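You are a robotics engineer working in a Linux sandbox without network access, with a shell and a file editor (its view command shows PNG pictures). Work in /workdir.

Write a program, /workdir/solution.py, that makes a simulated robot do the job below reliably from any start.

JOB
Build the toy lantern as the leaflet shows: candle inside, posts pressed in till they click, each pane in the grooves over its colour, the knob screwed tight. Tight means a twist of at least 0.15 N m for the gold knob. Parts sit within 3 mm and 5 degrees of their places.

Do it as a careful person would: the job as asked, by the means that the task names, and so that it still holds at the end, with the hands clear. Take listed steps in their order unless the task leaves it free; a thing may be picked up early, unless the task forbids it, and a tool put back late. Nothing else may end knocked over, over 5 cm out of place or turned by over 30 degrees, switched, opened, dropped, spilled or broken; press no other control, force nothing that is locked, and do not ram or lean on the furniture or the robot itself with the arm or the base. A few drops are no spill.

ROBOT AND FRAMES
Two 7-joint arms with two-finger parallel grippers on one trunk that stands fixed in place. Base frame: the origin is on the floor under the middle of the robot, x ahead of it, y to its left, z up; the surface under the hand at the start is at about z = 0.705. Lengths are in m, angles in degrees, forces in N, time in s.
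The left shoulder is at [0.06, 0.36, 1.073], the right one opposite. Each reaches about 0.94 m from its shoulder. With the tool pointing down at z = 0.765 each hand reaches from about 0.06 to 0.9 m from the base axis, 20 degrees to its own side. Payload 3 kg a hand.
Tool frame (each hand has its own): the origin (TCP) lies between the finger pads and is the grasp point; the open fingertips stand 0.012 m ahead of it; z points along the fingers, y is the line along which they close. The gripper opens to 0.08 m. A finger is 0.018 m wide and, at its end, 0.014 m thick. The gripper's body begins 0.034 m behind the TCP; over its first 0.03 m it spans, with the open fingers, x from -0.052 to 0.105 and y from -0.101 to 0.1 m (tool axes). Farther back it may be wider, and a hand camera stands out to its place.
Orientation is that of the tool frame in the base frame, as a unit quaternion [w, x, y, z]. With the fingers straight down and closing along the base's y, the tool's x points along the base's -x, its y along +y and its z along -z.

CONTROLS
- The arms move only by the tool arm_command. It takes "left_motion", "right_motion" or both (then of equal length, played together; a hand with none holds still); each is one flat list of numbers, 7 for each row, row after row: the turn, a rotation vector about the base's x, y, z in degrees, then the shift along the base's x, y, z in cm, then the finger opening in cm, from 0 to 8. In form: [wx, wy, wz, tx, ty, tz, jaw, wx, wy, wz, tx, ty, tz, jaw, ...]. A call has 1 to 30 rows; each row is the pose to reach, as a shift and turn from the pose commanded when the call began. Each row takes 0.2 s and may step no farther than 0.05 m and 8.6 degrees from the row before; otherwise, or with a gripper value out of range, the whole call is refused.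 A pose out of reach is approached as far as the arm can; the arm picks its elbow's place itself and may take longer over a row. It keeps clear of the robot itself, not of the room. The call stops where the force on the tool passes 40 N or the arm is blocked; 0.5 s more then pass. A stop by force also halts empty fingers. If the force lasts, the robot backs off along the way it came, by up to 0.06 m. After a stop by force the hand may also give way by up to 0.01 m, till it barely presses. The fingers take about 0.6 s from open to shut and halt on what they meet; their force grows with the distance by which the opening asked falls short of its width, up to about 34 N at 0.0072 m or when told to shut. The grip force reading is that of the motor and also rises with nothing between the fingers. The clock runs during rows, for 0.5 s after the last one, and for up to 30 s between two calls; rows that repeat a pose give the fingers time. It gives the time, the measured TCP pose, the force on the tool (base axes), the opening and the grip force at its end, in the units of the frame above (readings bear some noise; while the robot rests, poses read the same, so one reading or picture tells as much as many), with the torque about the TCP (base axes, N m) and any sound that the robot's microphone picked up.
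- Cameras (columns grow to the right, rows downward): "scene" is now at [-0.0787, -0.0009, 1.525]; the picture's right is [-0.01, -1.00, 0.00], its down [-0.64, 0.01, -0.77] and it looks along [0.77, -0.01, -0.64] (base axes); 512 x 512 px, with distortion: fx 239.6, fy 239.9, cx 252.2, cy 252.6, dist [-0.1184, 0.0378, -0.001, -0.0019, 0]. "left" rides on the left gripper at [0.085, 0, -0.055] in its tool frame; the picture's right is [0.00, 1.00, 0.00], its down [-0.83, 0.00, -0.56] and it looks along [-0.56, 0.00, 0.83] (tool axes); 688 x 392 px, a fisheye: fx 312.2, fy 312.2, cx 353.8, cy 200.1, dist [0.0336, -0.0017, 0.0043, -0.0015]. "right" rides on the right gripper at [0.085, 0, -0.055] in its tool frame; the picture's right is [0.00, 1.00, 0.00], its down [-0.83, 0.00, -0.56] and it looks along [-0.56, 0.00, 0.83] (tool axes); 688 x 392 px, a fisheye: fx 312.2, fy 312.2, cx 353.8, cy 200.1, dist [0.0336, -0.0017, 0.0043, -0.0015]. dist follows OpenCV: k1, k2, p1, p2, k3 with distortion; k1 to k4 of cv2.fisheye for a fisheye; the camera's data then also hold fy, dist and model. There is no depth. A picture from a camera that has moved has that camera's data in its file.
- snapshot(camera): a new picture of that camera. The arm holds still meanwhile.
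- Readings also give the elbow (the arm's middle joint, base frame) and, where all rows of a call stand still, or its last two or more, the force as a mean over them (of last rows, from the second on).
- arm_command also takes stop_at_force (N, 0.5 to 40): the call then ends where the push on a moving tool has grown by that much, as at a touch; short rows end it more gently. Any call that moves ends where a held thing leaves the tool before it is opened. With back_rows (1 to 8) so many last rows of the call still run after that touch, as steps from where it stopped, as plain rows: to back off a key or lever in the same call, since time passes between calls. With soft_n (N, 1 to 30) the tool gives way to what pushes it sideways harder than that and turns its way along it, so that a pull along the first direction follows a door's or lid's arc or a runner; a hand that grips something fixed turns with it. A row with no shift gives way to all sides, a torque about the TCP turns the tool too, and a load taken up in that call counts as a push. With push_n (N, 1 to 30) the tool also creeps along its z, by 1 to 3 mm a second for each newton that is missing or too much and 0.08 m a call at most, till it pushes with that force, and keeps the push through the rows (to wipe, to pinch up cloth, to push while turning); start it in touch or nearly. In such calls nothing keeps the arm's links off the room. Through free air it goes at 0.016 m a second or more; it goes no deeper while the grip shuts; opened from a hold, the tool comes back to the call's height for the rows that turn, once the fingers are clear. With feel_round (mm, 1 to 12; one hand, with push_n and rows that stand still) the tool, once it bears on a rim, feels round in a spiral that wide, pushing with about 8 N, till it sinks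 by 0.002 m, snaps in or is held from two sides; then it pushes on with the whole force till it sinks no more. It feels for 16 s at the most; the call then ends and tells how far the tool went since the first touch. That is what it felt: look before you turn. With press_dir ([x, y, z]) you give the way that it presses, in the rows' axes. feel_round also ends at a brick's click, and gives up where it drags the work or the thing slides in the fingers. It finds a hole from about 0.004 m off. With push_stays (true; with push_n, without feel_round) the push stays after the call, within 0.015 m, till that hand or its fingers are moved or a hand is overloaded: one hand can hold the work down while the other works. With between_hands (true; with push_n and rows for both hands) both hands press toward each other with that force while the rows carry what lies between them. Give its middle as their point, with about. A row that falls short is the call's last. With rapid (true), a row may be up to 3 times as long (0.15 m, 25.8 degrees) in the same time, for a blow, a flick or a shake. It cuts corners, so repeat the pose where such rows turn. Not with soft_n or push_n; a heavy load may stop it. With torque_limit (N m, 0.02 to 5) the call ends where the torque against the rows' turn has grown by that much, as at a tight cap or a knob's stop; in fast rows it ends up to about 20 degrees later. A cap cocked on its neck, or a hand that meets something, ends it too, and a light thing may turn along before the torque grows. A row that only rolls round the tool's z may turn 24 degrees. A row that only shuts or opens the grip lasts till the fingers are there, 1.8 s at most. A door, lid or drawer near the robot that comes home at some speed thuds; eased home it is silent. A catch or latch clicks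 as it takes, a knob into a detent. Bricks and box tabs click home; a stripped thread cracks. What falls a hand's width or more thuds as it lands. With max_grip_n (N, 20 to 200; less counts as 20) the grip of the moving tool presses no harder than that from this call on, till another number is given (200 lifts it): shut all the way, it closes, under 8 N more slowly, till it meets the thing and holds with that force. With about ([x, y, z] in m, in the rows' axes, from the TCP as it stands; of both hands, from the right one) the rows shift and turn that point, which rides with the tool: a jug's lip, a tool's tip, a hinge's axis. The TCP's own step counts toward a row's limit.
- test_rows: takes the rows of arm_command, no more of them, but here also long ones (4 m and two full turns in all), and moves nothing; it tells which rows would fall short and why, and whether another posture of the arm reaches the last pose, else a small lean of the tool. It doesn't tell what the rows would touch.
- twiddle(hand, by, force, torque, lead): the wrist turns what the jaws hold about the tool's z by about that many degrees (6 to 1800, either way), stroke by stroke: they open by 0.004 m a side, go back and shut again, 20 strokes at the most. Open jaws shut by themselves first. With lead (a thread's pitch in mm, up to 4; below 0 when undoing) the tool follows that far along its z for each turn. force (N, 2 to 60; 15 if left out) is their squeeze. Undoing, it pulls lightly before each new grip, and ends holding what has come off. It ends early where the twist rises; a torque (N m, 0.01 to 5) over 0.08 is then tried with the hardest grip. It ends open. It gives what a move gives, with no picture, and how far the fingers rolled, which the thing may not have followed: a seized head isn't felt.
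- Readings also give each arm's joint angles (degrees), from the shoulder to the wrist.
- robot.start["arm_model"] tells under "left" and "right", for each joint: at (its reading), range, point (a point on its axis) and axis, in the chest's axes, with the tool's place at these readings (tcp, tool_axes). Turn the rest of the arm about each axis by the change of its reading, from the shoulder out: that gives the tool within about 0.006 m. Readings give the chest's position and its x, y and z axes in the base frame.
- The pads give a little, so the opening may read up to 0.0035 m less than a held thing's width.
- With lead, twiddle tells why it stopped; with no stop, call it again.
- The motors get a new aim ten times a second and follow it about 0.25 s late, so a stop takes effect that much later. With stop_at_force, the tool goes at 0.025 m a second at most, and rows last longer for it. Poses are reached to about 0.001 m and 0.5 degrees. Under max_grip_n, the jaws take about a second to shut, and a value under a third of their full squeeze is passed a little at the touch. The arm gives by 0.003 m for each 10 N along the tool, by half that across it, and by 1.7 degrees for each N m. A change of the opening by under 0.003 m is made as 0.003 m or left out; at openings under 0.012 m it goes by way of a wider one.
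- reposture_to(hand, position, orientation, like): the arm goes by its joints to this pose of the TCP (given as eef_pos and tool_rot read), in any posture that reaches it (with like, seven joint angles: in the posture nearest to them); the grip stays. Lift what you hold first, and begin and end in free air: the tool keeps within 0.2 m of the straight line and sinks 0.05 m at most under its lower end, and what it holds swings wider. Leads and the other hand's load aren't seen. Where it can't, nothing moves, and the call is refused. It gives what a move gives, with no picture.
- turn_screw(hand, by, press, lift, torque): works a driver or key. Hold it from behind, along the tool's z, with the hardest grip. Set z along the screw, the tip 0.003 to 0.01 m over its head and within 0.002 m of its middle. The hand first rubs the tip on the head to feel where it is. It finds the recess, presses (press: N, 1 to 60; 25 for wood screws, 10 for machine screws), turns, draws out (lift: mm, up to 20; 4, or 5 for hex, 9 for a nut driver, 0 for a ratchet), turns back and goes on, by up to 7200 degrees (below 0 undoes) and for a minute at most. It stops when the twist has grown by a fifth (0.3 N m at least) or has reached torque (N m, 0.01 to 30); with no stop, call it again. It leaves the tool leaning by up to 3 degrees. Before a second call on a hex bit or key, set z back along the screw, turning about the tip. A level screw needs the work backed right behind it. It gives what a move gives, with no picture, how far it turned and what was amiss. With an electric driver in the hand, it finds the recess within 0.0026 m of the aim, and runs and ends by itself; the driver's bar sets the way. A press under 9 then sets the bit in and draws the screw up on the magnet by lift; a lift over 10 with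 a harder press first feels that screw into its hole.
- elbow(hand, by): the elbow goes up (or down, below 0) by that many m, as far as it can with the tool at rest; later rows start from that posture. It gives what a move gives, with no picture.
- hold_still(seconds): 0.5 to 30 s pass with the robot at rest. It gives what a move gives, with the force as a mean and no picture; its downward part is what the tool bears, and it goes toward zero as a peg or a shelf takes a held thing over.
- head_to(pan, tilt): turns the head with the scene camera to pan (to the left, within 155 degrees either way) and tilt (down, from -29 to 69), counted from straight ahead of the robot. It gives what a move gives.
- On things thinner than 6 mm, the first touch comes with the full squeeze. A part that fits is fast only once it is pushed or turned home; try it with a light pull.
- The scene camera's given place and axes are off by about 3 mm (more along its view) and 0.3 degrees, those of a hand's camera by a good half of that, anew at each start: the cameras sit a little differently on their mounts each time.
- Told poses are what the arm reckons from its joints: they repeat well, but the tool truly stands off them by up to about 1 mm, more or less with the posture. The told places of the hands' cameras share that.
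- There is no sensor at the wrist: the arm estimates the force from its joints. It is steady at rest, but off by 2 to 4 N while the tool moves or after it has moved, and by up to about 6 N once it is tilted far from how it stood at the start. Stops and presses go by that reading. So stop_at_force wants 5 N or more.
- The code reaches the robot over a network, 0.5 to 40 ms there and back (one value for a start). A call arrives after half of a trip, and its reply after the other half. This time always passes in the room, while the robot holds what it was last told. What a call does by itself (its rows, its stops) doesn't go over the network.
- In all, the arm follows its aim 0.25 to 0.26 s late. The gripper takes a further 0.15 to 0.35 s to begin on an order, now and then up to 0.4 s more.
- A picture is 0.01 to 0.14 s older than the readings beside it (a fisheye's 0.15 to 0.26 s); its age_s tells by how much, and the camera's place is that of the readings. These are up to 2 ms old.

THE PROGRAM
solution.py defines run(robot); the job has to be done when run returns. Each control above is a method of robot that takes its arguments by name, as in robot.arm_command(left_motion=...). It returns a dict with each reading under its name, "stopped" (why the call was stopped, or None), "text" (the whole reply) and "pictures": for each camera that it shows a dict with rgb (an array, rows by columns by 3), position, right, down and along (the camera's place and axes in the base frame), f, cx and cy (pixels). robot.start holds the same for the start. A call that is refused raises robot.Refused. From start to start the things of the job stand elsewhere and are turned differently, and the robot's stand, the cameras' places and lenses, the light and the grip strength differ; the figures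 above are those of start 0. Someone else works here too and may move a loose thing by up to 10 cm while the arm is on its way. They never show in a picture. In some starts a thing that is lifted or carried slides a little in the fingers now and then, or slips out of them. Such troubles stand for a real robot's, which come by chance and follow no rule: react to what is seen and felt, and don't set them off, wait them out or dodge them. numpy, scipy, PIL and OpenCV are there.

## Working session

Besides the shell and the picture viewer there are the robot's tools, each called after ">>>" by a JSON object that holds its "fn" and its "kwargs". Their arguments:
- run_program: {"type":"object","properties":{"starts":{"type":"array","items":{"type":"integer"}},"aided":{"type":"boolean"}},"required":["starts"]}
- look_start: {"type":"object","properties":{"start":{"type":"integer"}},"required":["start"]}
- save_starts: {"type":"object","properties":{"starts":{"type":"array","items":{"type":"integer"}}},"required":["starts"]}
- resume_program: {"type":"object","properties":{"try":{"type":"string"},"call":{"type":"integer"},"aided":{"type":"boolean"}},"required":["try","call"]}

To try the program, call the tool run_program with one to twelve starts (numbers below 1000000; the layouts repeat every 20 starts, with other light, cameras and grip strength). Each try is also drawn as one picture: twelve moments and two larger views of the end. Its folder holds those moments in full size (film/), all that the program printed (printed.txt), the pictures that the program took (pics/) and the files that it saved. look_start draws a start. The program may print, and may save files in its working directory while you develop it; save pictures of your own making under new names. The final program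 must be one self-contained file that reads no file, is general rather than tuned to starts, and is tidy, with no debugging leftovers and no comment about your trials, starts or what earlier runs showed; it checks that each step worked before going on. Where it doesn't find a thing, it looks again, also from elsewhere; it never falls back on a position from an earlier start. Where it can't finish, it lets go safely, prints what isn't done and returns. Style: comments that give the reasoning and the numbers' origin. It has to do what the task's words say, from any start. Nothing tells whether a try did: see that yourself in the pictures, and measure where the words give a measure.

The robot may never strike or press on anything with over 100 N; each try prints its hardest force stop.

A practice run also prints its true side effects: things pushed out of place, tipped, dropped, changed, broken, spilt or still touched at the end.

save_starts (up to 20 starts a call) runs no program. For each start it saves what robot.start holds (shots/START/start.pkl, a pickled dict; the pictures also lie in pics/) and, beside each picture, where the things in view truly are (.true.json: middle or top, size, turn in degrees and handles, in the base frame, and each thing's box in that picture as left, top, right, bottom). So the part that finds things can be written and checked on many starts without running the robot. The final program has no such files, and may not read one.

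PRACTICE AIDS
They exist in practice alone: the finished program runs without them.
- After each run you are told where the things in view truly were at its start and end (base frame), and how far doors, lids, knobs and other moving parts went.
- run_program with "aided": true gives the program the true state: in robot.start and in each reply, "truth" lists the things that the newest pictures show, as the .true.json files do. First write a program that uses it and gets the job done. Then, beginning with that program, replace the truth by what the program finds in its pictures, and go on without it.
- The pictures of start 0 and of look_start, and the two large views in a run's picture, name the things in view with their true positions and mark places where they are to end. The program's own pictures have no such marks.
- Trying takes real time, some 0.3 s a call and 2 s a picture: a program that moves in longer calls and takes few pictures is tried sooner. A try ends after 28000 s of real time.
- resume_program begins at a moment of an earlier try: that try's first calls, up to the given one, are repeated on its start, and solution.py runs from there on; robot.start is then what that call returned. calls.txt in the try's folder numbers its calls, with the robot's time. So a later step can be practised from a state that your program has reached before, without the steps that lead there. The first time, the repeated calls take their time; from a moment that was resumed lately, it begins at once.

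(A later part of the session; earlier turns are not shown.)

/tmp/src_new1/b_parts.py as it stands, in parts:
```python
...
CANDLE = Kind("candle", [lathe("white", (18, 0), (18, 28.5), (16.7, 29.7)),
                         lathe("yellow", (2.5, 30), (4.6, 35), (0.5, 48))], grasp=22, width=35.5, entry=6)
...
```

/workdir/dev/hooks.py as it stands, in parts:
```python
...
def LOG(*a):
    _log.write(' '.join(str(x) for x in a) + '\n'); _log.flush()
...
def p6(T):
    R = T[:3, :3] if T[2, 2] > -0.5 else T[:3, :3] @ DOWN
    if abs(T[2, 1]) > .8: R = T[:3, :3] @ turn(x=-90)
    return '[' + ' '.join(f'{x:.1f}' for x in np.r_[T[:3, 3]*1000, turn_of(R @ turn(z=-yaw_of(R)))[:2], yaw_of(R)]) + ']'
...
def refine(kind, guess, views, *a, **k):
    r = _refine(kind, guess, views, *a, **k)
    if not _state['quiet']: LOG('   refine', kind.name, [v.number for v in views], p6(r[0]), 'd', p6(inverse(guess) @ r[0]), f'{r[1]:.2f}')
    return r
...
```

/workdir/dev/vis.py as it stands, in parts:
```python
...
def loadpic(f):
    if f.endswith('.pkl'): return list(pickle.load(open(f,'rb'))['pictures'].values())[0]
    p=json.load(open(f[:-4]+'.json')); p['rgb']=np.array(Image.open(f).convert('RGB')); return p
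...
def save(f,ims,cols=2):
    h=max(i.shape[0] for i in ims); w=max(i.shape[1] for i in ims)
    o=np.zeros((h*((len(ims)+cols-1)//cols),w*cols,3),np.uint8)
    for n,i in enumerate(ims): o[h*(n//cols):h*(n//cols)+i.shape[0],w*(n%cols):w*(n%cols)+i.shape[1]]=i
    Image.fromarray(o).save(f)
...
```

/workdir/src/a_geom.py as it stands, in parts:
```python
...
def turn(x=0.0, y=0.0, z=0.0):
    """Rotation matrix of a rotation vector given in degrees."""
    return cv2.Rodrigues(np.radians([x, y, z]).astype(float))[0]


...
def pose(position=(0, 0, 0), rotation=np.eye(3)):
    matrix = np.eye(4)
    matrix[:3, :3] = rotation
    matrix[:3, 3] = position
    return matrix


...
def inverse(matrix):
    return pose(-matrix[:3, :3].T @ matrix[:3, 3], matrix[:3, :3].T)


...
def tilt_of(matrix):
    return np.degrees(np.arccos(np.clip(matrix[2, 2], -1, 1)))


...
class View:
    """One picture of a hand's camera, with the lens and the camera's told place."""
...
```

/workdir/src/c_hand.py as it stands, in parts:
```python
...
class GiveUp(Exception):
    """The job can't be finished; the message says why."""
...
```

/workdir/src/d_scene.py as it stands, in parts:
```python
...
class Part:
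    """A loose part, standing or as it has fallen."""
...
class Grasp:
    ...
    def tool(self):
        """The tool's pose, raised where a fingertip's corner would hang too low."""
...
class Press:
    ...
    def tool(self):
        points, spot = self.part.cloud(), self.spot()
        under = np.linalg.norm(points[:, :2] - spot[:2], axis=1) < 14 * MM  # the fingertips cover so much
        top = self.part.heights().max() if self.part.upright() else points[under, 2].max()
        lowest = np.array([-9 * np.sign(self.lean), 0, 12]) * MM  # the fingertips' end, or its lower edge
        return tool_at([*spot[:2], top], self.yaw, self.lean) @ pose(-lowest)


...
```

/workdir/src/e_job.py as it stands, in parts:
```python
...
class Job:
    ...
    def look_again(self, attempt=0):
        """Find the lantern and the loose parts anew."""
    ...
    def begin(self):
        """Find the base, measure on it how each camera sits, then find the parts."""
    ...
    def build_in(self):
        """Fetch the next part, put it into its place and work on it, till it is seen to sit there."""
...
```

```bash
cd /workdir && grep -n "^class \|^def \|    def " src/d_scene.py && sed -n "/^class Part/,/^class Scene/p" src/d_scene.py
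```

```text
5:class Part:
8:    def __init__(self, kind, place):
11:    def upright(self):
14:    def heights(self):
17:    def cloud(self):
21:    def overlaps(self, things):
26:    def drawn_by(self, way, relief):
33:    def presses(self):
38:    def grasps(self):
61:class Grasp:
65:    def __init__(self, part, yaw, lean, height, shallow=False):
79:    def tool(self):
90:class Press:
95:    def __init__(self, part, yaw, lean, along):
98:    def spot(self):
101:    def tool(self):
109:def upended(kind, place):
114:def on_floor(kind, place):
119:def laid_flat(kind, place, floor):
126:def lying_flat(kind, place):
131:def slack(kind, shift, degrees, standing):
139:def refine(kind, guess, views, others=()):
146:    def best_of(guesses, spread, reaches):
169:def stubs_fit(place, views, others):
180:def showing(views, shape, place):
187:def agreement(kind, place, views, others):
197:def confirm(kind, guesses, views, others):
211:def among(kind, place, places):
215:def best_places(kind, results, least):
224:def pane_kind(place, views):
233:def row_pose(places, along):
243:def square_up(posts, earlier):
255:class Scene:
258:    def __init__(self):
267:    def next_step(self):
274:    def add(self, kind, place):
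279:    def needs(self, kind):
282:    def lacks(self, kind):
286:    def things(self, but=None):
291:    def relief(self, part=None, more=()):
295:    def on_table(self, point, known):
300:    def top(self):
305:    def near(self, place, but=None):
310:    def find_lantern(self, views):
332:    def backdrop(self, kind, roofs=(ROOF, ROUND_ROOF)):
337:    def fallen_guesses(self, kind, views, standing):
361:    def sift(self, kind, guesses, views):
375:    def find_kind(self, kind, views):
392:    def racked_posts(self):
395:    def find_parts(self, views):
403:    def find_leaflet(self, views):
411:    def remember(self, views):
class Part:
    """A loose part, standing or as it has fallen."""

    def __init__(self, kind, place):
        self.kind, self.place = kind, place

    def upright(self):
        return tilt_of(self.place) < 8  # a pane leans by up to 4 degrees in its rack

    def heights(self):
        return carry(self.place, self.kind.points)[:, 2]

    def cloud(self):
        """Points throughout its first piece."""
        return carry(self.place, self.kind.cloud)

    def overlaps(self, things):
        """Whether more of it lies within these pieces, given as (piece, pose), than a rough fit accounts for."""
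        gaps = [piece.distance(carry(inverse(place), self.cloud())) for piece, place in things]
        return np.mean(np.min(gaps, axis=0) < 0) > 0.08

    def drawn_by(self, way, relief):
        """The part after it was drawn this way. A pane that lay aslant levels out where its middle is borne."""
        end = Part(self.kind, shifted(self.place, way))
        if self.kind in PANES and tilt_of(self.place) > 60 and (floor := relief.bearing(end.cloud())):
            end.place = laid_flat(self.kind, end.place, max(floor, self.heights().min()))
        return end

    def presses(self):
        """Every way of pressing on it. Beside the lantern the hand has to lean away, or to go toward one end."""
        ends = (0, 25 * MM, -25 * MM) if self.kind in (POST, *PANES) else (0,)
        return [Press(self, *way) for way in itertools.product(range(0, 360, 30), (0, 20, -20, 35, -35, 50), ends)]

    def grasps(self):
        """Every way of taking it with the tool no more than 50 degrees off the vertical.

        A post or pane that has toppled is taken across its foot, the camera toward that end, and
        handed on to the other hand. A pane has the same print both ways up, so either end will do.
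        A post that can only be taken otherwise is first moved to where there is room."""
        kind = self.kind
        heights = (kind.grasp, 27 * MM) if kind is CANDLE else (kind.grasp,)  # the fingertips over a rim or its ring
        leans = range(-30, 31, 15) if self.upright() else range(-60, 61, 5)
        ways = [(yaw, lean, height) for height in heights for lean in leans if abs(lean) <= kind.lean
                for yaw in range(0, 360, kind.period or (15 if lean else 5))]  # finely, to fit along a rim
        if kind in (POST, *PANES):
            across = [(yaw, -lean, height * MM) for yaw in range(0, 360, 90) for lean in (90, 105, 75)
                      for height in (36, 26, 44, 16) if lean > 80 or height < 30]  # out of the other hand's way
            if kind is POST:
                across += [(yaw, lean, height * MM) for yaw in range(0, 360, 90)
                           for lean, height in ((90, 20), (90, 50), (90, 80), (-90, 62), (-90, 82))]
            else:
                across += [(yaw, 180 + lean, kind.top - height) for yaw, lean, height in across]
            ways += across + [(*way, True) for way in across if abs(way[1]) == 90 and (kind is POST or way[0] % 180)]
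        return [grasp for grasp in (Grasp(self, *way) for way in ways) if tilt_of(self.place @ grasp.on_part) > 130]


class Grasp:
    """A way of holding a part: the tool's turn about the part's axis, its lean against that axis
    (degrees), and the TCP's height on it. A shallow one has only the fingertips on a lying part."""

    def __init__(self, part, yaw, lean, height, shallow=False):
        self.part, self.kind, self.lean, self.height, self.shallow = part, part.kind, lean, height, shallow
        self.handed_on = abs(lean) > 60
        self.only_moved = self.handed_on and part.kind is POST and (lean > 0 or height > 50 * MM)
        self.by_edges = part.kind in PANES and yaw % 180 == 90
        self.width = 73 * MM if self.by_edges else part.kind.width
        self.opening = min(self.width + (18 if part.upright() else 10) * MM, 0.08)
        short = 0  # of the part's axis
        if shallow:  # 4 mm down a post's side, which is 2 mm over a tray's rim; halfway down a pane's edge
            short = (17 if part.kind is POST else 12) * MM
        elif self.handed_on and part.kind in PANES and not self.by_edges:
            short = 19 * MM  # so that the pane's edge clears the gripper
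        self.on_part = tool_at(height * UP + turn(z=yaw)[:, 0] * np.sign(lean) * short, yaw, lean)

    def tool(self):
        """The tool's pose, raised where a fingertip's corner would hang too low."""
        tool = self.part.place @ self.on_part
        if self.part.upright():
            floor, wide = tool[2, 3] - 12 * MM, 0
        else:
            floor, wide = max(self.part.heights().min(), TABLE_Z) + 2 * MM, self.opening / 2 + 14 * MM
        lowest = carry(tool, [(9 * MM * a, wide * b, 12 * MM) for a, b in CORNERS])[:, 2].min()
        return drawn(tool, tool[2, 3] + max(floor - lowest, 0))


class Press:
    """The fingers at this yaw and lean, set down on a part so far along it from its middle."""

    width = opening = 3 * MM  # all but shut: the pads don't bear on each other, and no part fits between

    def __init__(self, part, yaw, lean, along):
        self.part, self.kind, self.yaw, self.lean, self.along = part, part.kind, yaw, lean, along

    def spot(self):
        return carry(self.part.place @ self.kind.middle, self.along * UP)

    def tool(self):
        points, spot = self.part.cloud(), self.spot()
        under = np.linalg.norm(points[:, :2] - spot[:2], axis=1) < 14 * MM  # the fingertips cover so much
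        top = self.part.heights().max() if self.part.upright() else points[under, 2].max()
        lowest = np.array([-9 * np.sign(self.lean), 0, 12]) * MM  # the fingertips' end, or its lower edge
        return tool_at([*spot[:2], top], self.yaw, self.lean) @ pose(-lowest)


def upended(kind, place):
    """A post's or pane's pose with its ends changed over."""
    return place @ kind.middle @ pose(rotation=turn(y=180)) @ inverse(kind.middle)


def on_floor(kind, place):
    """Whether a part at this pose stands on the table, a tray or its rack."""
    return Part(kind, place).upright() and min(abs(place[2, 3] - z) for z in kind.floors) < 5 * MM


def laid_flat(kind, place, floor):
    """The pose near this one at which the part lies flat on a floor of this height, its y axis up."""
    along = unit(place[:3, 2] * [1, 1, 0])
    middle = pose((place @ kind.middle)[:3, 3], np.column_stack([np.cross(UP, along), UP, along]))
    return at_height(middle, floor + kind.points[:, 1].max()) @ inverse(kind.middle)


def lying_flat(kind, place):
    """The same for every floor that it may lie on."""
    return [laid_flat(kind, place, floor) for floor in sorted({*FLOORS, *kind.floors, BASE_Z})]


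def slack(kind, shift, degrees, standing):
    """A spread for fit. A standing part may be shifted and turned, and a pane leans in its rack;
    one that has dropped may lie anyhow."""
    if standing:
        return shift, shift, 0.5, 2 * (kind in PANES), 0, degrees * (kind.period > 0)
    return shift, shift, shift, degrees, degrees, degrees * (kind.period > 0)


def refine(kind, guess, views, others=()):
    """Fit a part on each floor that it may stand or lie on or, where that fails, free to lift and tilt.

    A post is so slim that its turn may be far off: where it fits badly, other turns are tried.
    One that lies rests on a side."""
    lying = tilt_of(guess) > 60

    def best_of(guesses, spread, reaches):
        best = guess, 0
        for yaw in (0, -30, 30) if kind is POST and not lying else (0,):
            for each in guesses if best[1] < 0.8 else ():
                place, share = fit(kind.shape, each @ pose(rotation=turn(z=yaw)), views, spread, reaches, others)
                if share > best[1] and Part(kind, place).heights().min() > TABLE_Z - 6 * MM:
                    best = place, share
        return best

    if lying:
        place, share = best_of(lying_flat(kind, guess), (8, 0, 8, 0, 8, 0), (12, 6, 3, 2))
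    else:
        place, share = best_of([at_height(guess, z) for z in kind.floors if on_floor(kind, guess)],
                               slack(kind, 8, 12, True), (12, 6, 3, 2))
    if share < (0.6 if not kind.period else 0.9 if lying else 0.8):  # glossy round parts fit less well
        spread = (8, 8, 8, 8, 8, 1) if kind is POST and lying else slack(kind, 8, 8, False)
        free = best_of([guess, shifted(guess, 15 * MM * UP)], spread, (16, 12, 6, 3, 2))
        place, share = free if free[1] > share + 0.1 else (place, share)
    if kind is POST and lying:
        place = max(place, upended(kind, place), key=lambda each: stubs_fit(each, views, others))
    return place, share


def stubs_fit(place, views, others):
    """How strong the edges are where a post at this pose has its bare wooden pin and tenon."""
    total = 0
    for view, piece in itertools.product(views, POST.shape[1:]):
        points, pixels, normal = outline(view, piece, place, 1.0)
        keep = view.within(pixels) & ~view.hidden(carry(place, points), [(POST.shape[0], place), *others], "black")
        colours = sample(view.rgb, pixels[:, None] + np.array([-1.2, 1.2])[:, None] * normal[:, None])
        total += np.linalg.norm(colours[:, 0] - colours[:, 1], axis=1)[keep].sum()
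    return total


def showing(views, shape, place):
    """The views that have most of the shape in sight."""
    corners = carry(place, np.concatenate([piece.points for piece in shape if piece.colour]))
    return [view for view in views
            if np.mean(view.within(view.project(corners)) & ~view.hidden(corners, ())) > 0.7]


def agreement(kind, place, views, others):
    """How well a part fits in the two views that suit it best.

    A true part fits in every view; the toys and the leaflet's drawings fit in one at most."""
    spread = slack(kind, 4, 6, True) if on_floor(kind, place) else slack(kind, 2, 2, False)
    shares = sorted(fit(kind.shape, place, [view], spread, (6, 3, 2), others)[1]
                    for view in showing(views, kind.shape, place))
    return np.mean([0.4, *shares][-2:])


def confirm(kind, guesses, views, others):
    """The poses that these rough ones lead to, each with how well the part fits there."""
    results = []
    for guess in guesses:
        seen = showing(views, kind.shape, guess)
        if seen:
            place, _ = refine(kind, guess, seen, others)
            # The freer a fit was to turn and lift the shape, the better it has to be.
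            flat = any(alike(place, each, MM, 1) for each in lying_flat(kind, place))
            doubt = 0 if on_floor(kind, place) else 0.04 if flat else 0.1
            results.append((place, agreement(kind, place, seen, others) - doubt))
    return results


def among(kind, place, places):
    return any(alike(place @ kind.middle, other @ kind.middle, 25 * MM) for other in places)


def best_places(kind, results, least):
    """The places that fit better than this, best first, each thing once."""
    places = []
    for place, share in sorted(results, key=lambda each: -each[1]):
        if share > least and not among(kind, place, places):
            places.append(place)
    return places


def pane_kind(place, views):
    """A pane's colour is the one that covers most of it; the other is its print."""
    points = carry(place, MM * np.array([(x, 0, z) for x in range(-33, 34, 6) for z in range(30, 97, 6)]))
    red = sum((sample(view.mask("red"), view.project(points)[None])
               - sample(view.mask("yellow"), view.project(points)[None])).sum()
              for view in showing(views, RED_PANE.shape, place) or views)
    return RED_PANE if red > 0 else YELLOW_PANE


def row_pose(places, along):
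    """The pose on the table of a full row of four parts (60 mm apart) along the x or y axis, or None."""
    if len(places) == 4:
        points = np.array(sorted((place[:2, 3] for place in places), key=lambda point: point[along]))
        if np.allclose(np.linalg.norm(np.diff(points, axis=0), axis=1), 0.06, atol=0.008):
            x, y = points[-1] - points[0]
            return pose([*points.mean(axis=0), TABLE_Z], turn(z=np.degrees(np.arctan2(y, x)) - 90 * along))
    return None


def square_up(posts, earlier):
    """Posts stand square in their rack, 60 mm apart: the row tells their turn better than each alone."""
    for part, old in itertools.product(posts, earlier):
        if apart(part.place, old.place) < 8 * MM:
            part.place = pose(part.place[:3, 3], old.place[:3, :3])
    for one, other in sorted(itertools.combinations(posts, 2), key=lambda two: apart(two[0].place, two[1].place)):
        if abs(wrap(apart(one.place, other.place), 0.06)) < 5 * MM:
            x, y = (one.place - other.place)[:2, 3]
            for part in (one, other):
                part.place = pose(part.place[:3, 3], turn(z=np.degrees(np.arctan2(y, x))))


class Scene:
```

```bash
cd /workdir && cat dev/hooks.py dev/resume.py dev/plan.py dev/e11.py dev/e10.py dev/build.sh
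```

```text
# ======== dev hooks
import time as _time, json as _json, sys as _sys
_log = open('log.txt', 'w')
_state = {'pic': 0, 'calls': -2, 'quiet': 0}
def LOG(*a):
    _log.write(' '.join(str(x) for x in a) + '\n'); _log.flush()
np.set_printoptions(suppress=True, linewidth=200)
def p6(T):
    R = T[:3, :3] if T[2, 2] > -0.5 else T[:3, :3] @ DOWN
    if abs(T[2, 1]) > .8: R = T[:3, :3] @ turn(x=-90)
    return '[' + ' '.join(f'{x:.1f}' for x in np.r_[T[:3, 3]*1000, turn_of(R @ turn(z=-yaw_of(R)))[:2], yaw_of(R)]) + ']'
_take_in = Hand.take_in
_known = ('t:', 'left_', 'right_', 'left joints', 'right joints', 'chest', 'head pan', 'stop')
_last = {}
_TN = {'candle': 'toy candle', 'post': 'lantern post', 'red pane': 'red picture pane', 'yellow pane': 'yellow picture pane', 'square roof': 'square lantern roof', 'bead': 'green lantern bead', 'round roof': 'round lantern roof', 'knob': 'gold knob'}
def _take(self, reply):
    try:
        return _take_in(self, reply)
    finally:
        if reply is not _last.get(self.name):
            _last[self.name] = reply
            _state['calls'] += 1
            extra = [l for l in reply['text'].split('\n') if l and not l.startswith(_known)]
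            tr = ''
            if self.holds and 'truth' in reply:
                c = [o for o in reply['truth'] if o['name'] == _TN[self.holds.kind.name]]
                if c:
                    o = min(c, key=lambda o: np.linalg.norm(np.array(o['centre']) - self.now[:3, 3]))
                    tr = f"T{np.round(carry(inverse(self.now), o['centre'])*1000).astype(int).tolist()} tilt {o['tilt']}"
            LOG(f"    c{_state['calls']} t{reply['t']:.0f}", self.name[0], p6(self.now), 'F', *reply[self.name+'_ft_force'], 'Tz', reply[self.name+'_torque'][2], 'w', round(self.width*1000, 1), (reply['stopped'] or '').split('; the comm')[0].replace('the force on the tool changed by as much as was asked','TOUCH').replace('stopped in ',''), extra or '', tr, 'G', reply[self.name+'_grip_force'], 'E', round(reply[self.name+'_elbow'][2]*100), 'J', *[round(x) for x in reply[self.name+'_joint angles']])
            if 'truth' in reply:
                with open('truth.txt', 'a') as f: f.write(_json.dumps([_state['calls'], [(o['name'], o.get('centre'), o.get('yaw'), o.get('tilt')) for o in reply['truth']]]) + '\n')
Hand.take_in = _take
_reaches = Hand.reaches
def _rc(self, *t):
    test = self.robot.test_rows; box_ = []
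    class R:
        Refused = self.robot.Refused
        def test_rows(_, **k): box_.append(test(**k)); return box_[0]
    robot, self.robot = self.robot, R()
    try: r = _reaches(self, *t)
    finally: self.robot = robot
    _state['calls'] += TESTS_COUNT
    if not r: LOG('   NOREACH', self.name, p6(t[-1]), box_[0]['text'][:230])
    return r
TESTS_COUNT = 1
Hand.reaches = _rc
_rp = Hand.reposture
def _rp2(self, t): LOG('   REPOSTURE', self.name); return _rp(self, t)
Hand.reposture = _rp2
_look = Hand.look
def _lk(self):
    v = _look(self); _state['pic'] += 1; _state['calls'] += 1; v.number = _state['pic']
    with open('views.txt', 'a') as f: f.write(_json.dumps([v.number, self.name, self.width, list(self.mount), _state['calls']]) + '\n')
    return v
Hand.look = _lk
_fit = fit
def fit(shape, guess, views, spread, *a, **k):
    r = _fit(shape, guess, views, spread, *a, **k)
    who = _sys._getframe(1).f_code.co_name
    if not _state['quiet'] and who not in ('calibrate', '<listcomp>', 'refine', 'best_of'):
        LOG('   fit', who, [getattr(v, 'number', 0) for v in views], p6(r[0]), 'd', p6(inverse(guess) @ r[0]), f'{r[1]:.2f}')
        with open('fits.txt', 'a') as f: f.write(_json.dumps([who, [getattr(v, 'number', 0) for v in views], guess.tolist(), r[0].tolist(), r[1]]) + '\n')
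    return r
_refine = refine
def refine(kind, guess, views, *a, **k):
    r = _refine(kind, guess, views, *a, **k)
    if not _state['quiet']: LOG('   refine', kind.name, [v.number for v in views], p6(r[0]), 'd', p6(inverse(guess) @ r[0]), f'{r[1]:.2f}')
    return r
import pickle as _pickle, base64 as _b64
_KINDS = {k.name: k for k in (CANDLE, POST, RED_PANE, YELLOW_PANE, ROOF, BEAD, ROUND_ROOF, KNOB)}
def _dump(job, name):
    s = job.scene
    d = dict(base=s.base, built=[i for i, st in enumerate(STEPS) if not any(st[1] is t[1] for t in s.todo)], loose=[(p.kind.name, p.place) for p in s.loose], trays={k: v[0][1] for k, v in s.trays.items()}, leaflet=[p for _, p in s.leaflet],
             hands=[dict(mount=h.mount, jaw=h.jaw, holds=h.holds and (h.holds.kind.name, h.holds.part.place), grip=h.grip) for h in job.hands])
    with open('states.txt', 'a') as f: f.write(f"{_state['calls']} {name} {_b64.b64encode(_pickle.dumps(d)).decode()}\n")
def _restore(job, text):
    d = _pickle.loads(_b64.b64decode(text)); s = job.scene
    job.hands[0].look()
    s.first_views = [View(dict(p, rgb=cv2.imdecode(np.frombuffer(b, np.uint8), 1)[..., ::-1]), w, np.array(m)) for p, b, w, m in _pickle.loads(_b64.b64decode(_FIRST))]
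    s.base = d['base']
    for i in (range(d['built']) if isinstance(d['built'], int) else d['built']): s.add(*STEPS[i])
    s.loose = [Part(_KINDS[n], p) for n, p in d['loose']]
    s.first_parts = [Part(_KINDS[n], p) for n, p in _pickle.loads(_b64.b64decode(_FIRST_STATE))['loose']]
    s.trays = {k: placed((PANE_TRAY, POST_TRAY)[k], v) for k, v in d['trays'].items()}
    s.leaflet = [(LEAFLET[0], p) for p in d.get('leaflet', [])]
    for h, e in zip(job.hands, d['hands']):
        h.mount, h.jaw, h.holds, h.grip = e['mount'], e['jaw'], e['holds'] and Grasp(Part(_KINDS[e['holds'][0]], e['holds'][1]), 0, 0, _KINDS[e['holds'][0]].grasp), e['grip']
def _wrap(cls, name, quiet=False, after=None):
    f = getattr(cls, name)
    def g(self, *a, **k):
        LOG('>', name, *[getattr(x, 'name', None) or getattr(getattr(x, 'kind', None), 'name', '') for x in (self.scene.next_step() if name == 'build_in' else a)])
        _state['quiet'] += quiet
        if name in ('build_in', 'aim', 'enter', 'screw'): _dump(self, name)
        try: r = f(self, *a, **k)
        finally: _state['quiet'] -= quiet
        if isinstance(r, (bool, np.bool_, float, str)) or after or name == 'inspect': LOG('<', name, round(r*1000, 1) if isinstance(r, float) else r if isinstance(r, (bool, np.bool_, str)) else '', after(self) if after else '')
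        return r
    setattr(cls, name, g)
_wrap(Scene, 'find_lantern', True, lambda s: p6(s.base) if s.base is not None else '')
_wrap(Scene, 'find_leaflet', True, lambda s: p6(s.leaflet[0][1]) if s.leaflet else 'NONE')
_wrap(Scene, 'find_parts', True, lambda s: ' '.join(p.kind.name + p6(p.place) + ('' if p.upright() else 'FALLEN') for p in s.loose) + f' trays {len(s.trays)}')
for _n in [n for n, v in vars(Job).items() if callable(v) and not n.startswith('_') and not isinstance(v, staticmethod) and n not in ('other', 'cruise', 'travel', 'fly', 'park', 'see_lantern', 'see_grip', 'tighten', 'pictures', 'choose_grasp', 'choose_seat', 'put_in', 'look_again', 'start_thread', 'hover', 'spare_place')]:
    _wrap(Job, _n)
_calibrate = calibrate
def calibrate(hand, *a):
    r = _calibrate(hand, *a); LOG('   calibrated', hand.name, p6(r[0]), round(r[1], 2), np.round(hand.mount * [1e3, 1e3, 1e3, 1, 1, 1], 2)); return r
# usage: resume.py run call  -> builds solution.py that goes on from the state saved at that call (build_in states)
import sys,subprocess
run,call=sys.argv[1:3]
L=[l.split() for l in open(f'/workdir/runs/{run}/states.txt')]
print([(l[0],l[1]) for l in L if l[1]=='build_in'])
l=[l for l in L if l[0]==call][0]
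extra=open(sys.argv[3]).read() if len(sys.argv)>3 else ''
import glob,json,pickle,base64,io,os,numpy as np
from PIL import Image
d=f'/workdir/runs/{run}'; views=[json.loads(x) for x in open(d+'/views.txt')]; M={v[1]:v[3] for v in views}
fs=[f for f in sorted(glob.glob(d+'/pics/*.png'),key=lambda f:int(os.path.basename(f).split('_')[0])) if not os.path.basename(f).startswith('000')]
P=[]
for v,f in list(zip(views,fs))[:8]:
    b=io.BytesIO(); Image.open(f).convert('RGB').save(b,'JPEG',quality=95,subsampling=0); P.append((json.load(open(f[:-4]+'.json')),b.getvalue(),v[2],M[v[1]]))
first=[x for x in L if x[1]=='build_in'][0][2]
extra=f"_FIRST = {base64.b64encode(pickle.dumps(P)).decode()!r}\n_FIRST_STATE = {first!r}\n"+extra
open('/workdir/dev/r.py','w').write(f"\nJob.begin = lambda self: _restore(self, {l[2]!r})\n_STATE = {l[2]!r}\n"+extra)
subprocess.run(['/workdir/dev/build.sh','dev/r.py'])
# exec this: offline Job from a run's saved state
exec(open('/workdir/dev/vis.py').read())
import base64,types
KN={k.name:k for k in (CANDLE, POST, RED_PANE, YELLOW_PANE, ROOF, BEAD, ROUND_ROOF, KNOB)}
def offline(run,index=-1):
    d=pickle.loads(base64.b64decode([l.split() for l in open(f'/workdir/runs/{run}/states.txt') if ' build_in ' in l[:30]][index][2]))
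    st=pickle.load(open(glob.glob('/workdir/shots/*/start.pkl')[0],'rb'))
    job=Job(types.SimpleNamespace(start=st)); s=job.scene; s.base=d['base']
    for i in d['built']: s.add(*STEPS[i])
    s.loose=[Part(KN[n],p) for n,p in d['loose']]; s.trays={k: placed((PANE_TRAY, POST_TRAY)[k], v) for k, v in d['trays'].items()}
    s.leaflet=[(LEAFLET[0],p) for p in d.get('leaflet',[])]
    return job
def lying(kind,x,y,z,yaw):
    "pose as logged by p6 for a part on its side (origin, yaw)"
    return pose(np.array([x,y,z])*MM,turn(z=yaw)@turn(x=90))

# resumed later than the saved state: look again first, and build only the next step or two
_b0 = Job.build
def _b1(job):
    job.begin(); job.look_again()
    job.build_in()
Job.build = _b1
_la, _n = Job.look_again, []
def _la2(job, *a):
    _n.append(1)
    if len(_n) > 8: raise GiveUp('dev: enough')
    return _la(job, *a)
Job.look_again = _la2

# whole job with forced drops (each step with chance CHANCE[kind], once)
import random
CHANCE = {'candle': .2, 'post': .2, 'red pane': .35, 'yellow pane': .35, 'square roof': .25, 'bead': .25, 'round roof': .25, 'knob': .3}
_aim2 = Job.aim
_seen, _rng = set(), []
def _aim_drop(job, hand, place):
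    if not _rng: _rng.append(random.Random(int(abs(job.scene.base[0, 3]) * 1e7)))
    rng = _rng[0]
    if id(place) not in _seen:
        _seen.add(id(place))
        if rng.random() < CHANCE[hand.holds.kind.name]:
            other = job.hands[hand is job.hands[0]]; job.park(other)
            target = job.scene.base @ place @ inverse(hand.grip)
            z = job.cruise(hand, hand.now)
            way = [at_height(hand.now, z), hand.eased(at_height(pose(target[:3, 3], hand.now[:3, :3]), z))]
            poses = hand.line(hand.now, way[0], 0.04); up = len(poses); poses += hand.line(way[0], way[1], 0.04)
            k = rng.randrange(1, up + 2) if rng.random() < 0.9 else rng.randrange(2, len(poses))
            poses = poses[:k + 4][:30]
            rows = []
            for i, each in enumerate(poses):
                rows += [*turn_of(each[:3, :3] @ hand.now[:3, :3].T), *(100 * (each[:3, 3] - hand.now[:3, 3])), 100 * min(hand.width + 0.008, 0.08) if i >= k - 1 else 0]
            LOG('DROP', hand.holds.kind.name, 'at row', k, 'of', up)
            hand.take_in(hand.robot.arm_command(**{hand.name + '_motion': [round(float(v), 4) for v in rows]}))
            hand.set_jaw(0)
    return _aim2(job, hand, place)
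Job.aim = _aim_drop
#!/bin/bash
cd /workdir
if [ "$1" = final ]; then cat src/*.py > solution.py; else cat src/*.py dev/hooks.py $1 > solution.py; fi
python3 -m py_compile solution.py
```

```bash
cd /workdir && cat > dev/e13.py <<'EOF'

# resumed from an unaided run: begin anew, look for fallen parts, one step; stop after two put-backs
def _b1(job):
    job.begin(); job.look_again()
    job.build_in()
Job.build = _b1
_pb, _n = Job.put_back, []
def _pb2(job, *a):
    _pb(job, *a); _n.append(1)
    if len(_n) > 1: raise GiveUp('dev: enough')
Job.put_back = _pb2
_cg = Job.choose_grasp
def _cg2(job, *a):
    h, g = _cg(job, *a)
    if g: LOG('   grasp', h.name, 'lean', g.lean, 'h', g.height, 'tool', p6(g.tool()), 'tilt', round(180 - tilt_of(g.tool())))
    return h, g
Job.choose_grasp = _cg2
EOF
dev/build.sh dev/e13.py
```

```text
(no output)
```

>>> {"fn": "resume_program", "kwargs": {"try": "063_start607", "call": 154, "aided": true}}

```text
start 607: the program ran to its end; ended at 1183 s after 477 calls; force stops 0; side effects: none; picture: runs/064_start607/film.png
truly, at the start (base frame, m): lantern base middle [0.524, -0.076, 0.72], turned -127.0 degrees; toy candle middle [0.438, 0.221, 0.734], turned 108.0 degrees; red picture pane middle [0.582, -0.31, 0.759], turned -90.0 degrees; yellow picture pane middle [0.522, -0.31, 0.759], turned -90.0 degrees; yellow picture pane middle [0.402, -0.31, 0.759], turned -90.0 degrees; red picture pane middle [0.462, -0.31, 0.759], turned -90.0 degrees; square lantern roof middle [0.434, -0.452, 0.758], turned -90.0 degrees; green lantern bead middle [0.389, 0.152, 0.718], turned 95.0 degrees; round lantern roof middle [0.355, -0.2, 0.719], turned -165.0 degrees; lantern post middle [0.555, 0.28, 0.774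], turned -90.0 degrees; lantern post middle [0.555, 0.22, 0.774], turned -90.0 degrees; lantern post middle [0.555, 0.16, 0.774], turned -90.0 degrees; lantern post middle [0.555, 0.1, 0.774], turned -90.0 degrees; gold knob middle [0.371, -0.012, 0.716], turned -50.0 degrees; tray of lantern posts middle [0.495, 0.19, 0.715], turned -90.0 degrees; lantern leaflet middle [0.787, 0.079, 0.838], turned -79.0 degrees
truly, at the end (base frame, m): lantern base middle [0.524, -0.076, 0.72], turned -127.0 degrees; toy candle middle [0.464, 0.269, 0.727], turned 42.0 degrees; red picture pane middle [0.582, -0.31, 0.759], turned -90.0 degrees; yellow picture pane middle [0.522, -0.31, 0.759], turned -90.0 degrees; yellow picture pane middle [0.402, -0.31, 0.759], turned -90.0 degrees; red picture pane middle [0.462, -0.31, 0.759], turned -90.0 degrees; square lantern roof middle [0.434, -0.452, 0.758], turned -90.0 degrees; green lantern bead middle [0.389, 0.152, 0.718], turned 95.0 degrees; round lantern roof middle [0.355, -0.2, 0.719], turned -165.0 degrees; lantern post middle [0.555, 0.28, 0.774], turned -90.0 degrees; lantern post middle [0.555, 0.22, 0.774], turned -90.0 degrees; lantern post middle [0.555, 0.16, 0.774], turned -90.0 degrees; lantern post middle [0.555, 0.1, 0.774], turned -90.0 degrees; gold knob middle [0.371, -0.012, 0.716], turned -50.0 degrees; tray of lantern panes middle [0.49, -0.39, 0.716], turned -90.0 degrees; blue cylinder block middle [0.708, -0.393, 0.724], turned -73.0 degrees
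truly, parts that move: shape sorter lid turns from 0 (shut) to 115 (open) degrees: -0 at the start, -0 to -0 on the way, -0 at the end; left birch drawer slides from 0 (shut) to 304 (open) mm: 0 at the start, 0 to 0 on the way, 0 at the end; top grey drawer slides from 0 (shut) to 296 (open) mm: 0 at the start, 0 to 0 on the way, 0 at the end
Looking for the candle again.
Looking for the candle again.
Looking for the candle again.
Looking for the candle again.
Looking for the candle again.
Looking for the candle again.
Looking for the candle again.
Looking for the candle again.
Looking for the candle again.
Looking for the candle again.
Looking for the candle again.
Looking for the candle again.
Not finished: no candle could be found and picked up. Not built in: candle, post, post, post, post, red pane, red pane, yellow pane, yellow pane, square roof, bead, round roof, knob.
```

```bash
cd /workdir && grep -n "calibrated\|< find_parts" runs/064_start607/log.txt | head -4 | cut -c1-600; ls runs/063_start607/pics | tail -8; grep -n "CANDLE" src/b_parts.py; sed -n "/^class Kind/,/^BASE/p" src/b_parts.py; sed -n 1,30p dev/vis.py
```

```text
20:   calibrated right [522.5 -75.8 728.5 -0.1 0.0 53.5] 0.99 [ 1.65 -0.38 -5.17 -0.1   0.19  0.09]
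25:   calibrated left [523.6 -75.6 729.2 -0.0 0.0 53.2] 0.99 [ 1.11 -1.38  1.15 -0.06  0.14  0.08]
27:< find_parts False post[553.6 100.4 725.8 0.0 0.0 -90.2] post[553.8 160.4 725.9 0.0 0.0 -90.2] post[554.1 220.3 725.9 0.0 0.0 -90.2] post[554.2 280.4 726.1 0.0 0.0 -90.2] red pane[579.4 -310.2 709.5 -0.0 1.5 90.5] red pane[460.2 -310.4 710.1 0.0 0.5 89.6] yellow pane[521.7 -310.1 709.3 -0.0 0.0 90.2] yellow pane[401.7 -293.7 710.0 0.0 -0.1 91.2] square roof[432.4 -452.2 709.9 0.0 0.0 0.1] bead[387.6 153.0 709.5 0.0 0.0 0.0] round roof[353.6 -199.8 704.5 0.0 0.0 0.0] knob[369.9 -11.7 704.7 0.0 0.0 0.0] trays 2
40:< find_parts False post[554.1 220.4 725.9 0.0 0.0 89.9] post[553.8 100.4 725.7 0.0 0.0 -90.2] post[554.4 280.5 726.2 0.0 0.0 -90.2] post[554.1 160.3 725.8 0.0 0.0 89.9] red pane[579.3 -310.3 709.1 -0.0 1.6 90.5] red pane[459.7 -310.2 709.7 0.0 1.0 89.5] yellow pane[519.6 -309.9 709.3 -0.0 1.3 90.4] yellow pane[399.1 -310.0 709.9 0.0 1.5 89.8] square roof[432.5 -452.4 709.7 0.0 0.0 0.1] bead[387.9 153.0 709.3 0.0 0.0 0.0] round roof[353.7 -199.9 704.0 0.0 0.0 0.0] knob[370.0 -11.6 704.5 0.0 0.0 0.0] trays 2
168_left.json
168_left.png
172_left.json
172_left.png
175_left.json
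175_left.png
178_left.json
178_left.png
38:CANDLE = Kind("candle", [lathe("white", (18, 0), (18, 28.5), (16.7, 29.7)),
64:STEPS = [(CANDLE, seat(0, 0, 0)),
class Kind:
    """A kind of part and how it is handled. Lengths are given in mm.

    period: the turn about z after which it looks the same (0: round); floors: heights that it may
    stand at; grasp: the TCP's height over its origin; width: between the shut fingers; lean: how far
    the tool can lean against it without touching it elsewhere; entry: its height over its seat at
    which it meets its hole, groove or rod; short: how far over its seat it is let go."""

    def __init__(self, name, shape, period=0, floors=FLOORS, grasp=0, width=0, lean=60, entry=0, short=0):
        self.name, self.shape, self.period, self.floors, self.lean = name, shape, period, floors, lean
        self.grasp, self.width, self.entry, self.short = grasp * MM, width * MM, entry * MM, short * MM
        self.points = np.concatenate([piece.points for piece in shape])
        self.top = self.points[:, 2].max()
        self.middle = pose(shape[0].points[:, 2].max() / 2 * UP)
        self.twins = (self,)  # the kinds of the same shape
        corners = shape[0].points
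        points = np.random.default_rng(0).uniform(corners.min(axis=0), corners.max(axis=0), (1000, 3))
        self.cloud = points[shape[0].distance(points) < 0]  # throughout its first piece


BASE = Kind("base", [piece for s in (-1, 1) for piece in (box("red", (-30, 30), (s * 31, s * 53), (0, 0.01)),
import sys,glob,pickle,json,os
import numpy as np, cv2
from PIL import Image
G={}
src=''.join(open(f).read() for f in sorted(glob.glob('/workdir/src/*.py')))
exec(compile(src,'src_all','exec'),globals())
def loadpic(f):
    if f.endswith('.pkl'): return list(pickle.load(open(f,'rb'))['pictures'].values())[0]
    p=json.load(open(f[:-4]+'.json')); p['rgb']=np.array(Image.open(f).convert('RGB')); return p
def overlay(view,things,scale=2,crop=True,gain=130,hand=False,pad=25,edges=False,size=None):
    im=np.clip(view.rgb**0.8*gain,0,255).astype(np.uint8)
    P=[]
    for shape,place in things+([([p for p,_ in view.hand[1:]],view.tool)] if hand else []):
        for pc in shape:
            pts,px,n=outline(view,pc,place,2.0)
            hid=view.hidden(carry(place,pts),[(o,place) for o in shape if o is not pc],pc.colour) if pc.colour!='hand' else np.zeros(len(px),bool)
            P.append((px,hid))
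    allp=np.concatenate([p for p,h in P])
    x0,y0,x1,y1=0,0,im.shape[1],im.shape[0]
    if crop:
        x0,y0=np.maximum(allp.min(0)-pad,0).astype(int); x1,y1=np.minimum(allp.max(0)+pad,[x1,y1]).astype(int)
    if size: scale=size/max(x1-x0,y1-y0)
    im=cv2.resize(im[y0:y1,x0:x1],None,fx=scale,fy=scale,interpolation=cv2.INTER_CUBIC)
    for px,hid in P:
        for p,h in zip(px,hid):
            q=((p-[x0,y0]+.5)*scale-.5)
            if abs(q).max()<5000: cv2.circle(im,(int(q[0]*16),int(q[1]*16)),14 if not h else 6,(0,255,255) if not h else (0,0,255),-1,cv2.LINE_AA,4)
    return im[::-1,::-1]
def save(f,ims,cols=2):
    h=max(i.shape[0] for i in ims); w=max(i.shape[1] for i in ims)
```

```bash
cd /workdir && cat > dev/t63.py <<'EOF'
exec(open('/workdir/dev/vis.py').read())
m=np.array([1.11e-3,-1.38e-3,1.15e-3,-0.06,0.14,0.08])
views=[View(loadpic(f'/workdir/runs/063_start607/pics/{n}_left.png'),0.08,m) for n in (172,175,178)]
res=[]
for yaw in range(0,360,30):
    g=pose([.464,.269,.728],turn(z=yaw)@turn(x=90))@inverse(CANDLE.middle)
    p,s=refine(CANDLE,g,views); res.append((s,yaw,p))
res.sort(key=lambda e:-e[0])
for s,yaw,p in res[:4]: print(round(s,2),yaw,np.round(p[:3,3]*1000,1),np.round(p[:3,2],2))
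np.save('/tmp/c607.npy',res[0][2]); print(res[0][2].round(5).tolist())
EOF
python3 dev/t63.py; sed -n 38,62p src/b_parts.py
```

```text
0.91 210 [479.1 251.5 728. ] [-0.66  0.75  0.  ]
0.9 240 [479.1 251.5 728. ] [-0.66  0.75  0.  ]
0.78 180 [479.5 250.5 728.6] [-0.63  0.77 -0.1 ]
0.78 30 [459.9 273.5 728. ] [ 0.65 -0.76  0.  ]
[[-0.75268, 0.0, -0.65838, 0.47905], [-0.65838, 0.0, 0.75268, 0.25148], [0.0, 1.0, 0.0, 0.728], [0.0, 0.0, 0.0, 1.0]]
CANDLE = Kind("candle", [lathe("white", (18, 0), (18, 28.5), (16.7, 29.7)),
                         lathe("yellow", (2.5, 30), (4.6, 35), (0.5, 48))], grasp=22, width=35.5, entry=6)
POST = Kind("post", [box("black", (-8.8, 8.8), (-8.8, 8.8), (0.2, 99.8)), lathe(None, (3.5, 100), (3.5, 108)),
                     box(None, (-4.5, 4.5), (-4.5, 4.5), (-12, 0))],
            period=90, floors=(RACK_Z,), grasp=82, width=18, lean=45, entry=12)
RED_PANE, YELLOW_PANE = (Kind(colour + " pane", [box("pane", (-36.5, 36.5), (-2, 2), (0, 98))], period=180,
                              floors=(TRAY_Z,), grasp=80, width=4, lean=30, entry=100)
                         for colour in ("red", "yellow"))
ROOF = Kind("square roof", [Piece("red", [(a * r, b * r, z) for a, b in CORNERS for r, z in ((62, 0), (62, 10), (15, 30))]),
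                            lathe("red", (15, 30), (15, 42)), lathe(None, (4, 42), (4, 97))],
            period=90, grasp=70, width=8, lean=30, entry=8)
# The rod's tip would meet the gripper before the bead is home: it slides the last 8 mm by itself.
BEAD = Kind("bead", [lathe("green", (12, 0), (14, 2), (14, 14), (12, 16))], grasp=16, width=27, entry=55, short=8)
ROUND_ROOF = Kind("round roof", [lathe("red", (38, 3), (12, 18)), lathe("red", (12, 18), (12, 28))],
                  grasp=32, width=23, lean=45, entry=39)
KNOB = Kind("knob", [lathe("yellow", (13.1, 0.5), (14, 4), (14, 14), (11.2, 19), (7.5, 21.5), (3, 23))],
            grasp=14, width=27.5, entry=11)
PANES = RED_PANE.twins = YELLOW_PANE.twins = (RED_PANE, YELLOW_PANE)


def seat(x, y, z, yaw=0):
    return pose(np.array([x, y, z]) * MM, turn(z=yaw))


# The leaflet's steps in its order, each with the part's place on the base. The base's red fields
```

```bash
cd /workdir && cat > dev/e13.py <<'EOF'

# resumed from an unaided run: begin anew, put the lying candle in by hand, one step; stop after two put-backs
def _b1(job):
    job.begin()
    job.scene.loose.append(Part(CANDLE, np.array([[-0.75268, 0.0, -0.65838, 0.47905], [-0.65838, 0.0, 0.75268, 0.25148], [0.0, 1.0, 0.0, 0.728], [0.0, 0.0, 0.0, 1.0]])))
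    job.build_in()
Job.build = _b1
_pb, _n = Job.put_back, []
def _pb2(job, *a):
    _pb(job, *a); _n.append(1)
    if len(_n) > 1: raise GiveUp('dev: enough')
Job.put_back = _pb2
_cg = Job.choose_grasp
def _cg2(job, *a):
    h, g = _cg(job, *a)
    if g: LOG('   grasp', h.name, 'lean', g.lean, 'h', g.height, 'tool', p6(g.tool()), 'tilt', round(180 - tilt_of(g.tool())))
    return h, g
Job.choose_grasp = _cg2
EOF
sed -i "s/box_\[0\]\['text'\]\[:230\]/box_[0]['text'][:420]/" dev/hooks.py
dev/build.sh dev/e13.py
```

```text
(no output)
```

>>> {"fn": "resume_program", "kwargs": {"try": "063_start607", "call": 154, "aided": true}}

```text
start 607: the program ran to its end; ended at 556 s after 188 calls; force stops 0; side effects: none; picture: runs/065_start607/film.png
truly, at the start (base frame, m): lantern base middle [0.524, -0.076, 0.72], turned -127.0 degrees; toy candle middle [0.438, 0.221, 0.734], turned 108.0 degrees; red picture pane middle [0.582, -0.31, 0.759], turned -90.0 degrees; yellow picture pane middle [0.522, -0.31, 0.759], turned -90.0 degrees; yellow picture pane middle [0.402, -0.31, 0.759], turned -90.0 degrees; red picture pane middle [0.462, -0.31, 0.759], turned -90.0 degrees; square lantern roof middle [0.434, -0.452, 0.758], turned -90.0 degrees; green lantern bead middle [0.389, 0.152, 0.718], turned 95.0 degrees; round lantern roof middle [0.355, -0.2, 0.719], turned -165.0 degrees; lantern post middle [0.555, 0.28, 0.774], turned -90.0 degrees; lantern post middle [0.555, 0.22, 0.774], turned -90.0 degrees; lantern post middle [0.555, 0.16, 0.774], turned -90.0 degrees; lantern post middle [0.555, 0.1, 0.774], turned -90.0 degrees; gold knob middle [0.371, -0.012, 0.716], turned -50.0 degrees; tray of lantern posts middle [0.495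, 0.19, 0.715], turned -90.0 degrees; lantern leaflet middle [0.787, 0.079, 0.838], turned -79.0 degrees
truly, at the end (base frame, m): lantern base middle [0.524, -0.076, 0.72], turned -127.0 degrees; toy candle middle [0.465, 0.268, 0.727], turned 40.0 degrees; red picture pane middle [0.582, -0.31, 0.759], turned -90.0 degrees; yellow picture pane middle [0.522, -0.31, 0.759], turned -90.0 degrees; yellow picture pane middle [0.402, -0.31, 0.759], turned -90.0 degrees; red picture pane middle [0.462, -0.31, 0.759], turned -90.0 degrees; square lantern roof middle [0.434, -0.452, 0.758], turned -90.0 degrees; green lantern bead middle [0.389, 0.152, 0.718], turned 95.0 degrees; round lantern roof middle [0.355, -0.2, 0.719], turned -165.0 degrees; lantern post middle [0.555, 0.28, 0.774], turned -90.0 degrees; lantern post middle [0.555, 0.22, 0.774], turned -90.0 degrees; lantern post middle [0.555, 0.16, 0.774], turned -90.0 degrees; lantern post middle [0.555, 0.1, 0.774], turned -90.0 degrees; gold knob middle [0.371, -0.012, 0.716], turned -50.0 degrees; tray of lantern panes middle [0.49, -0.39, 0.716], turned -90.0 degrees; blue cylinder block middle [0.708, -0.393, 0.724], turned -73.0 degrees
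truly, parts that move: shape sorter lid turns from 0 (shut) to 115 (open) degrees: -0 at the start, -0 to -0 on the way, -0 at the end; left birch drawer slides from 0 (shut) to 304 (open) mm: 0 at the start, 0 to 0 on the way, 0 at the end; top grey drawer slides from 0 (shut) to 296 (open) mm: 0 at the start, 0 to 0 on the way, 0 at the end
The candle is set down again.
The candle is set down again.
Not finished: dev: enough. Not built in: candle, post, post, post, post, red pane, red pane, yellow pane, yellow pane, square roof, bead, round roof, knob.
```

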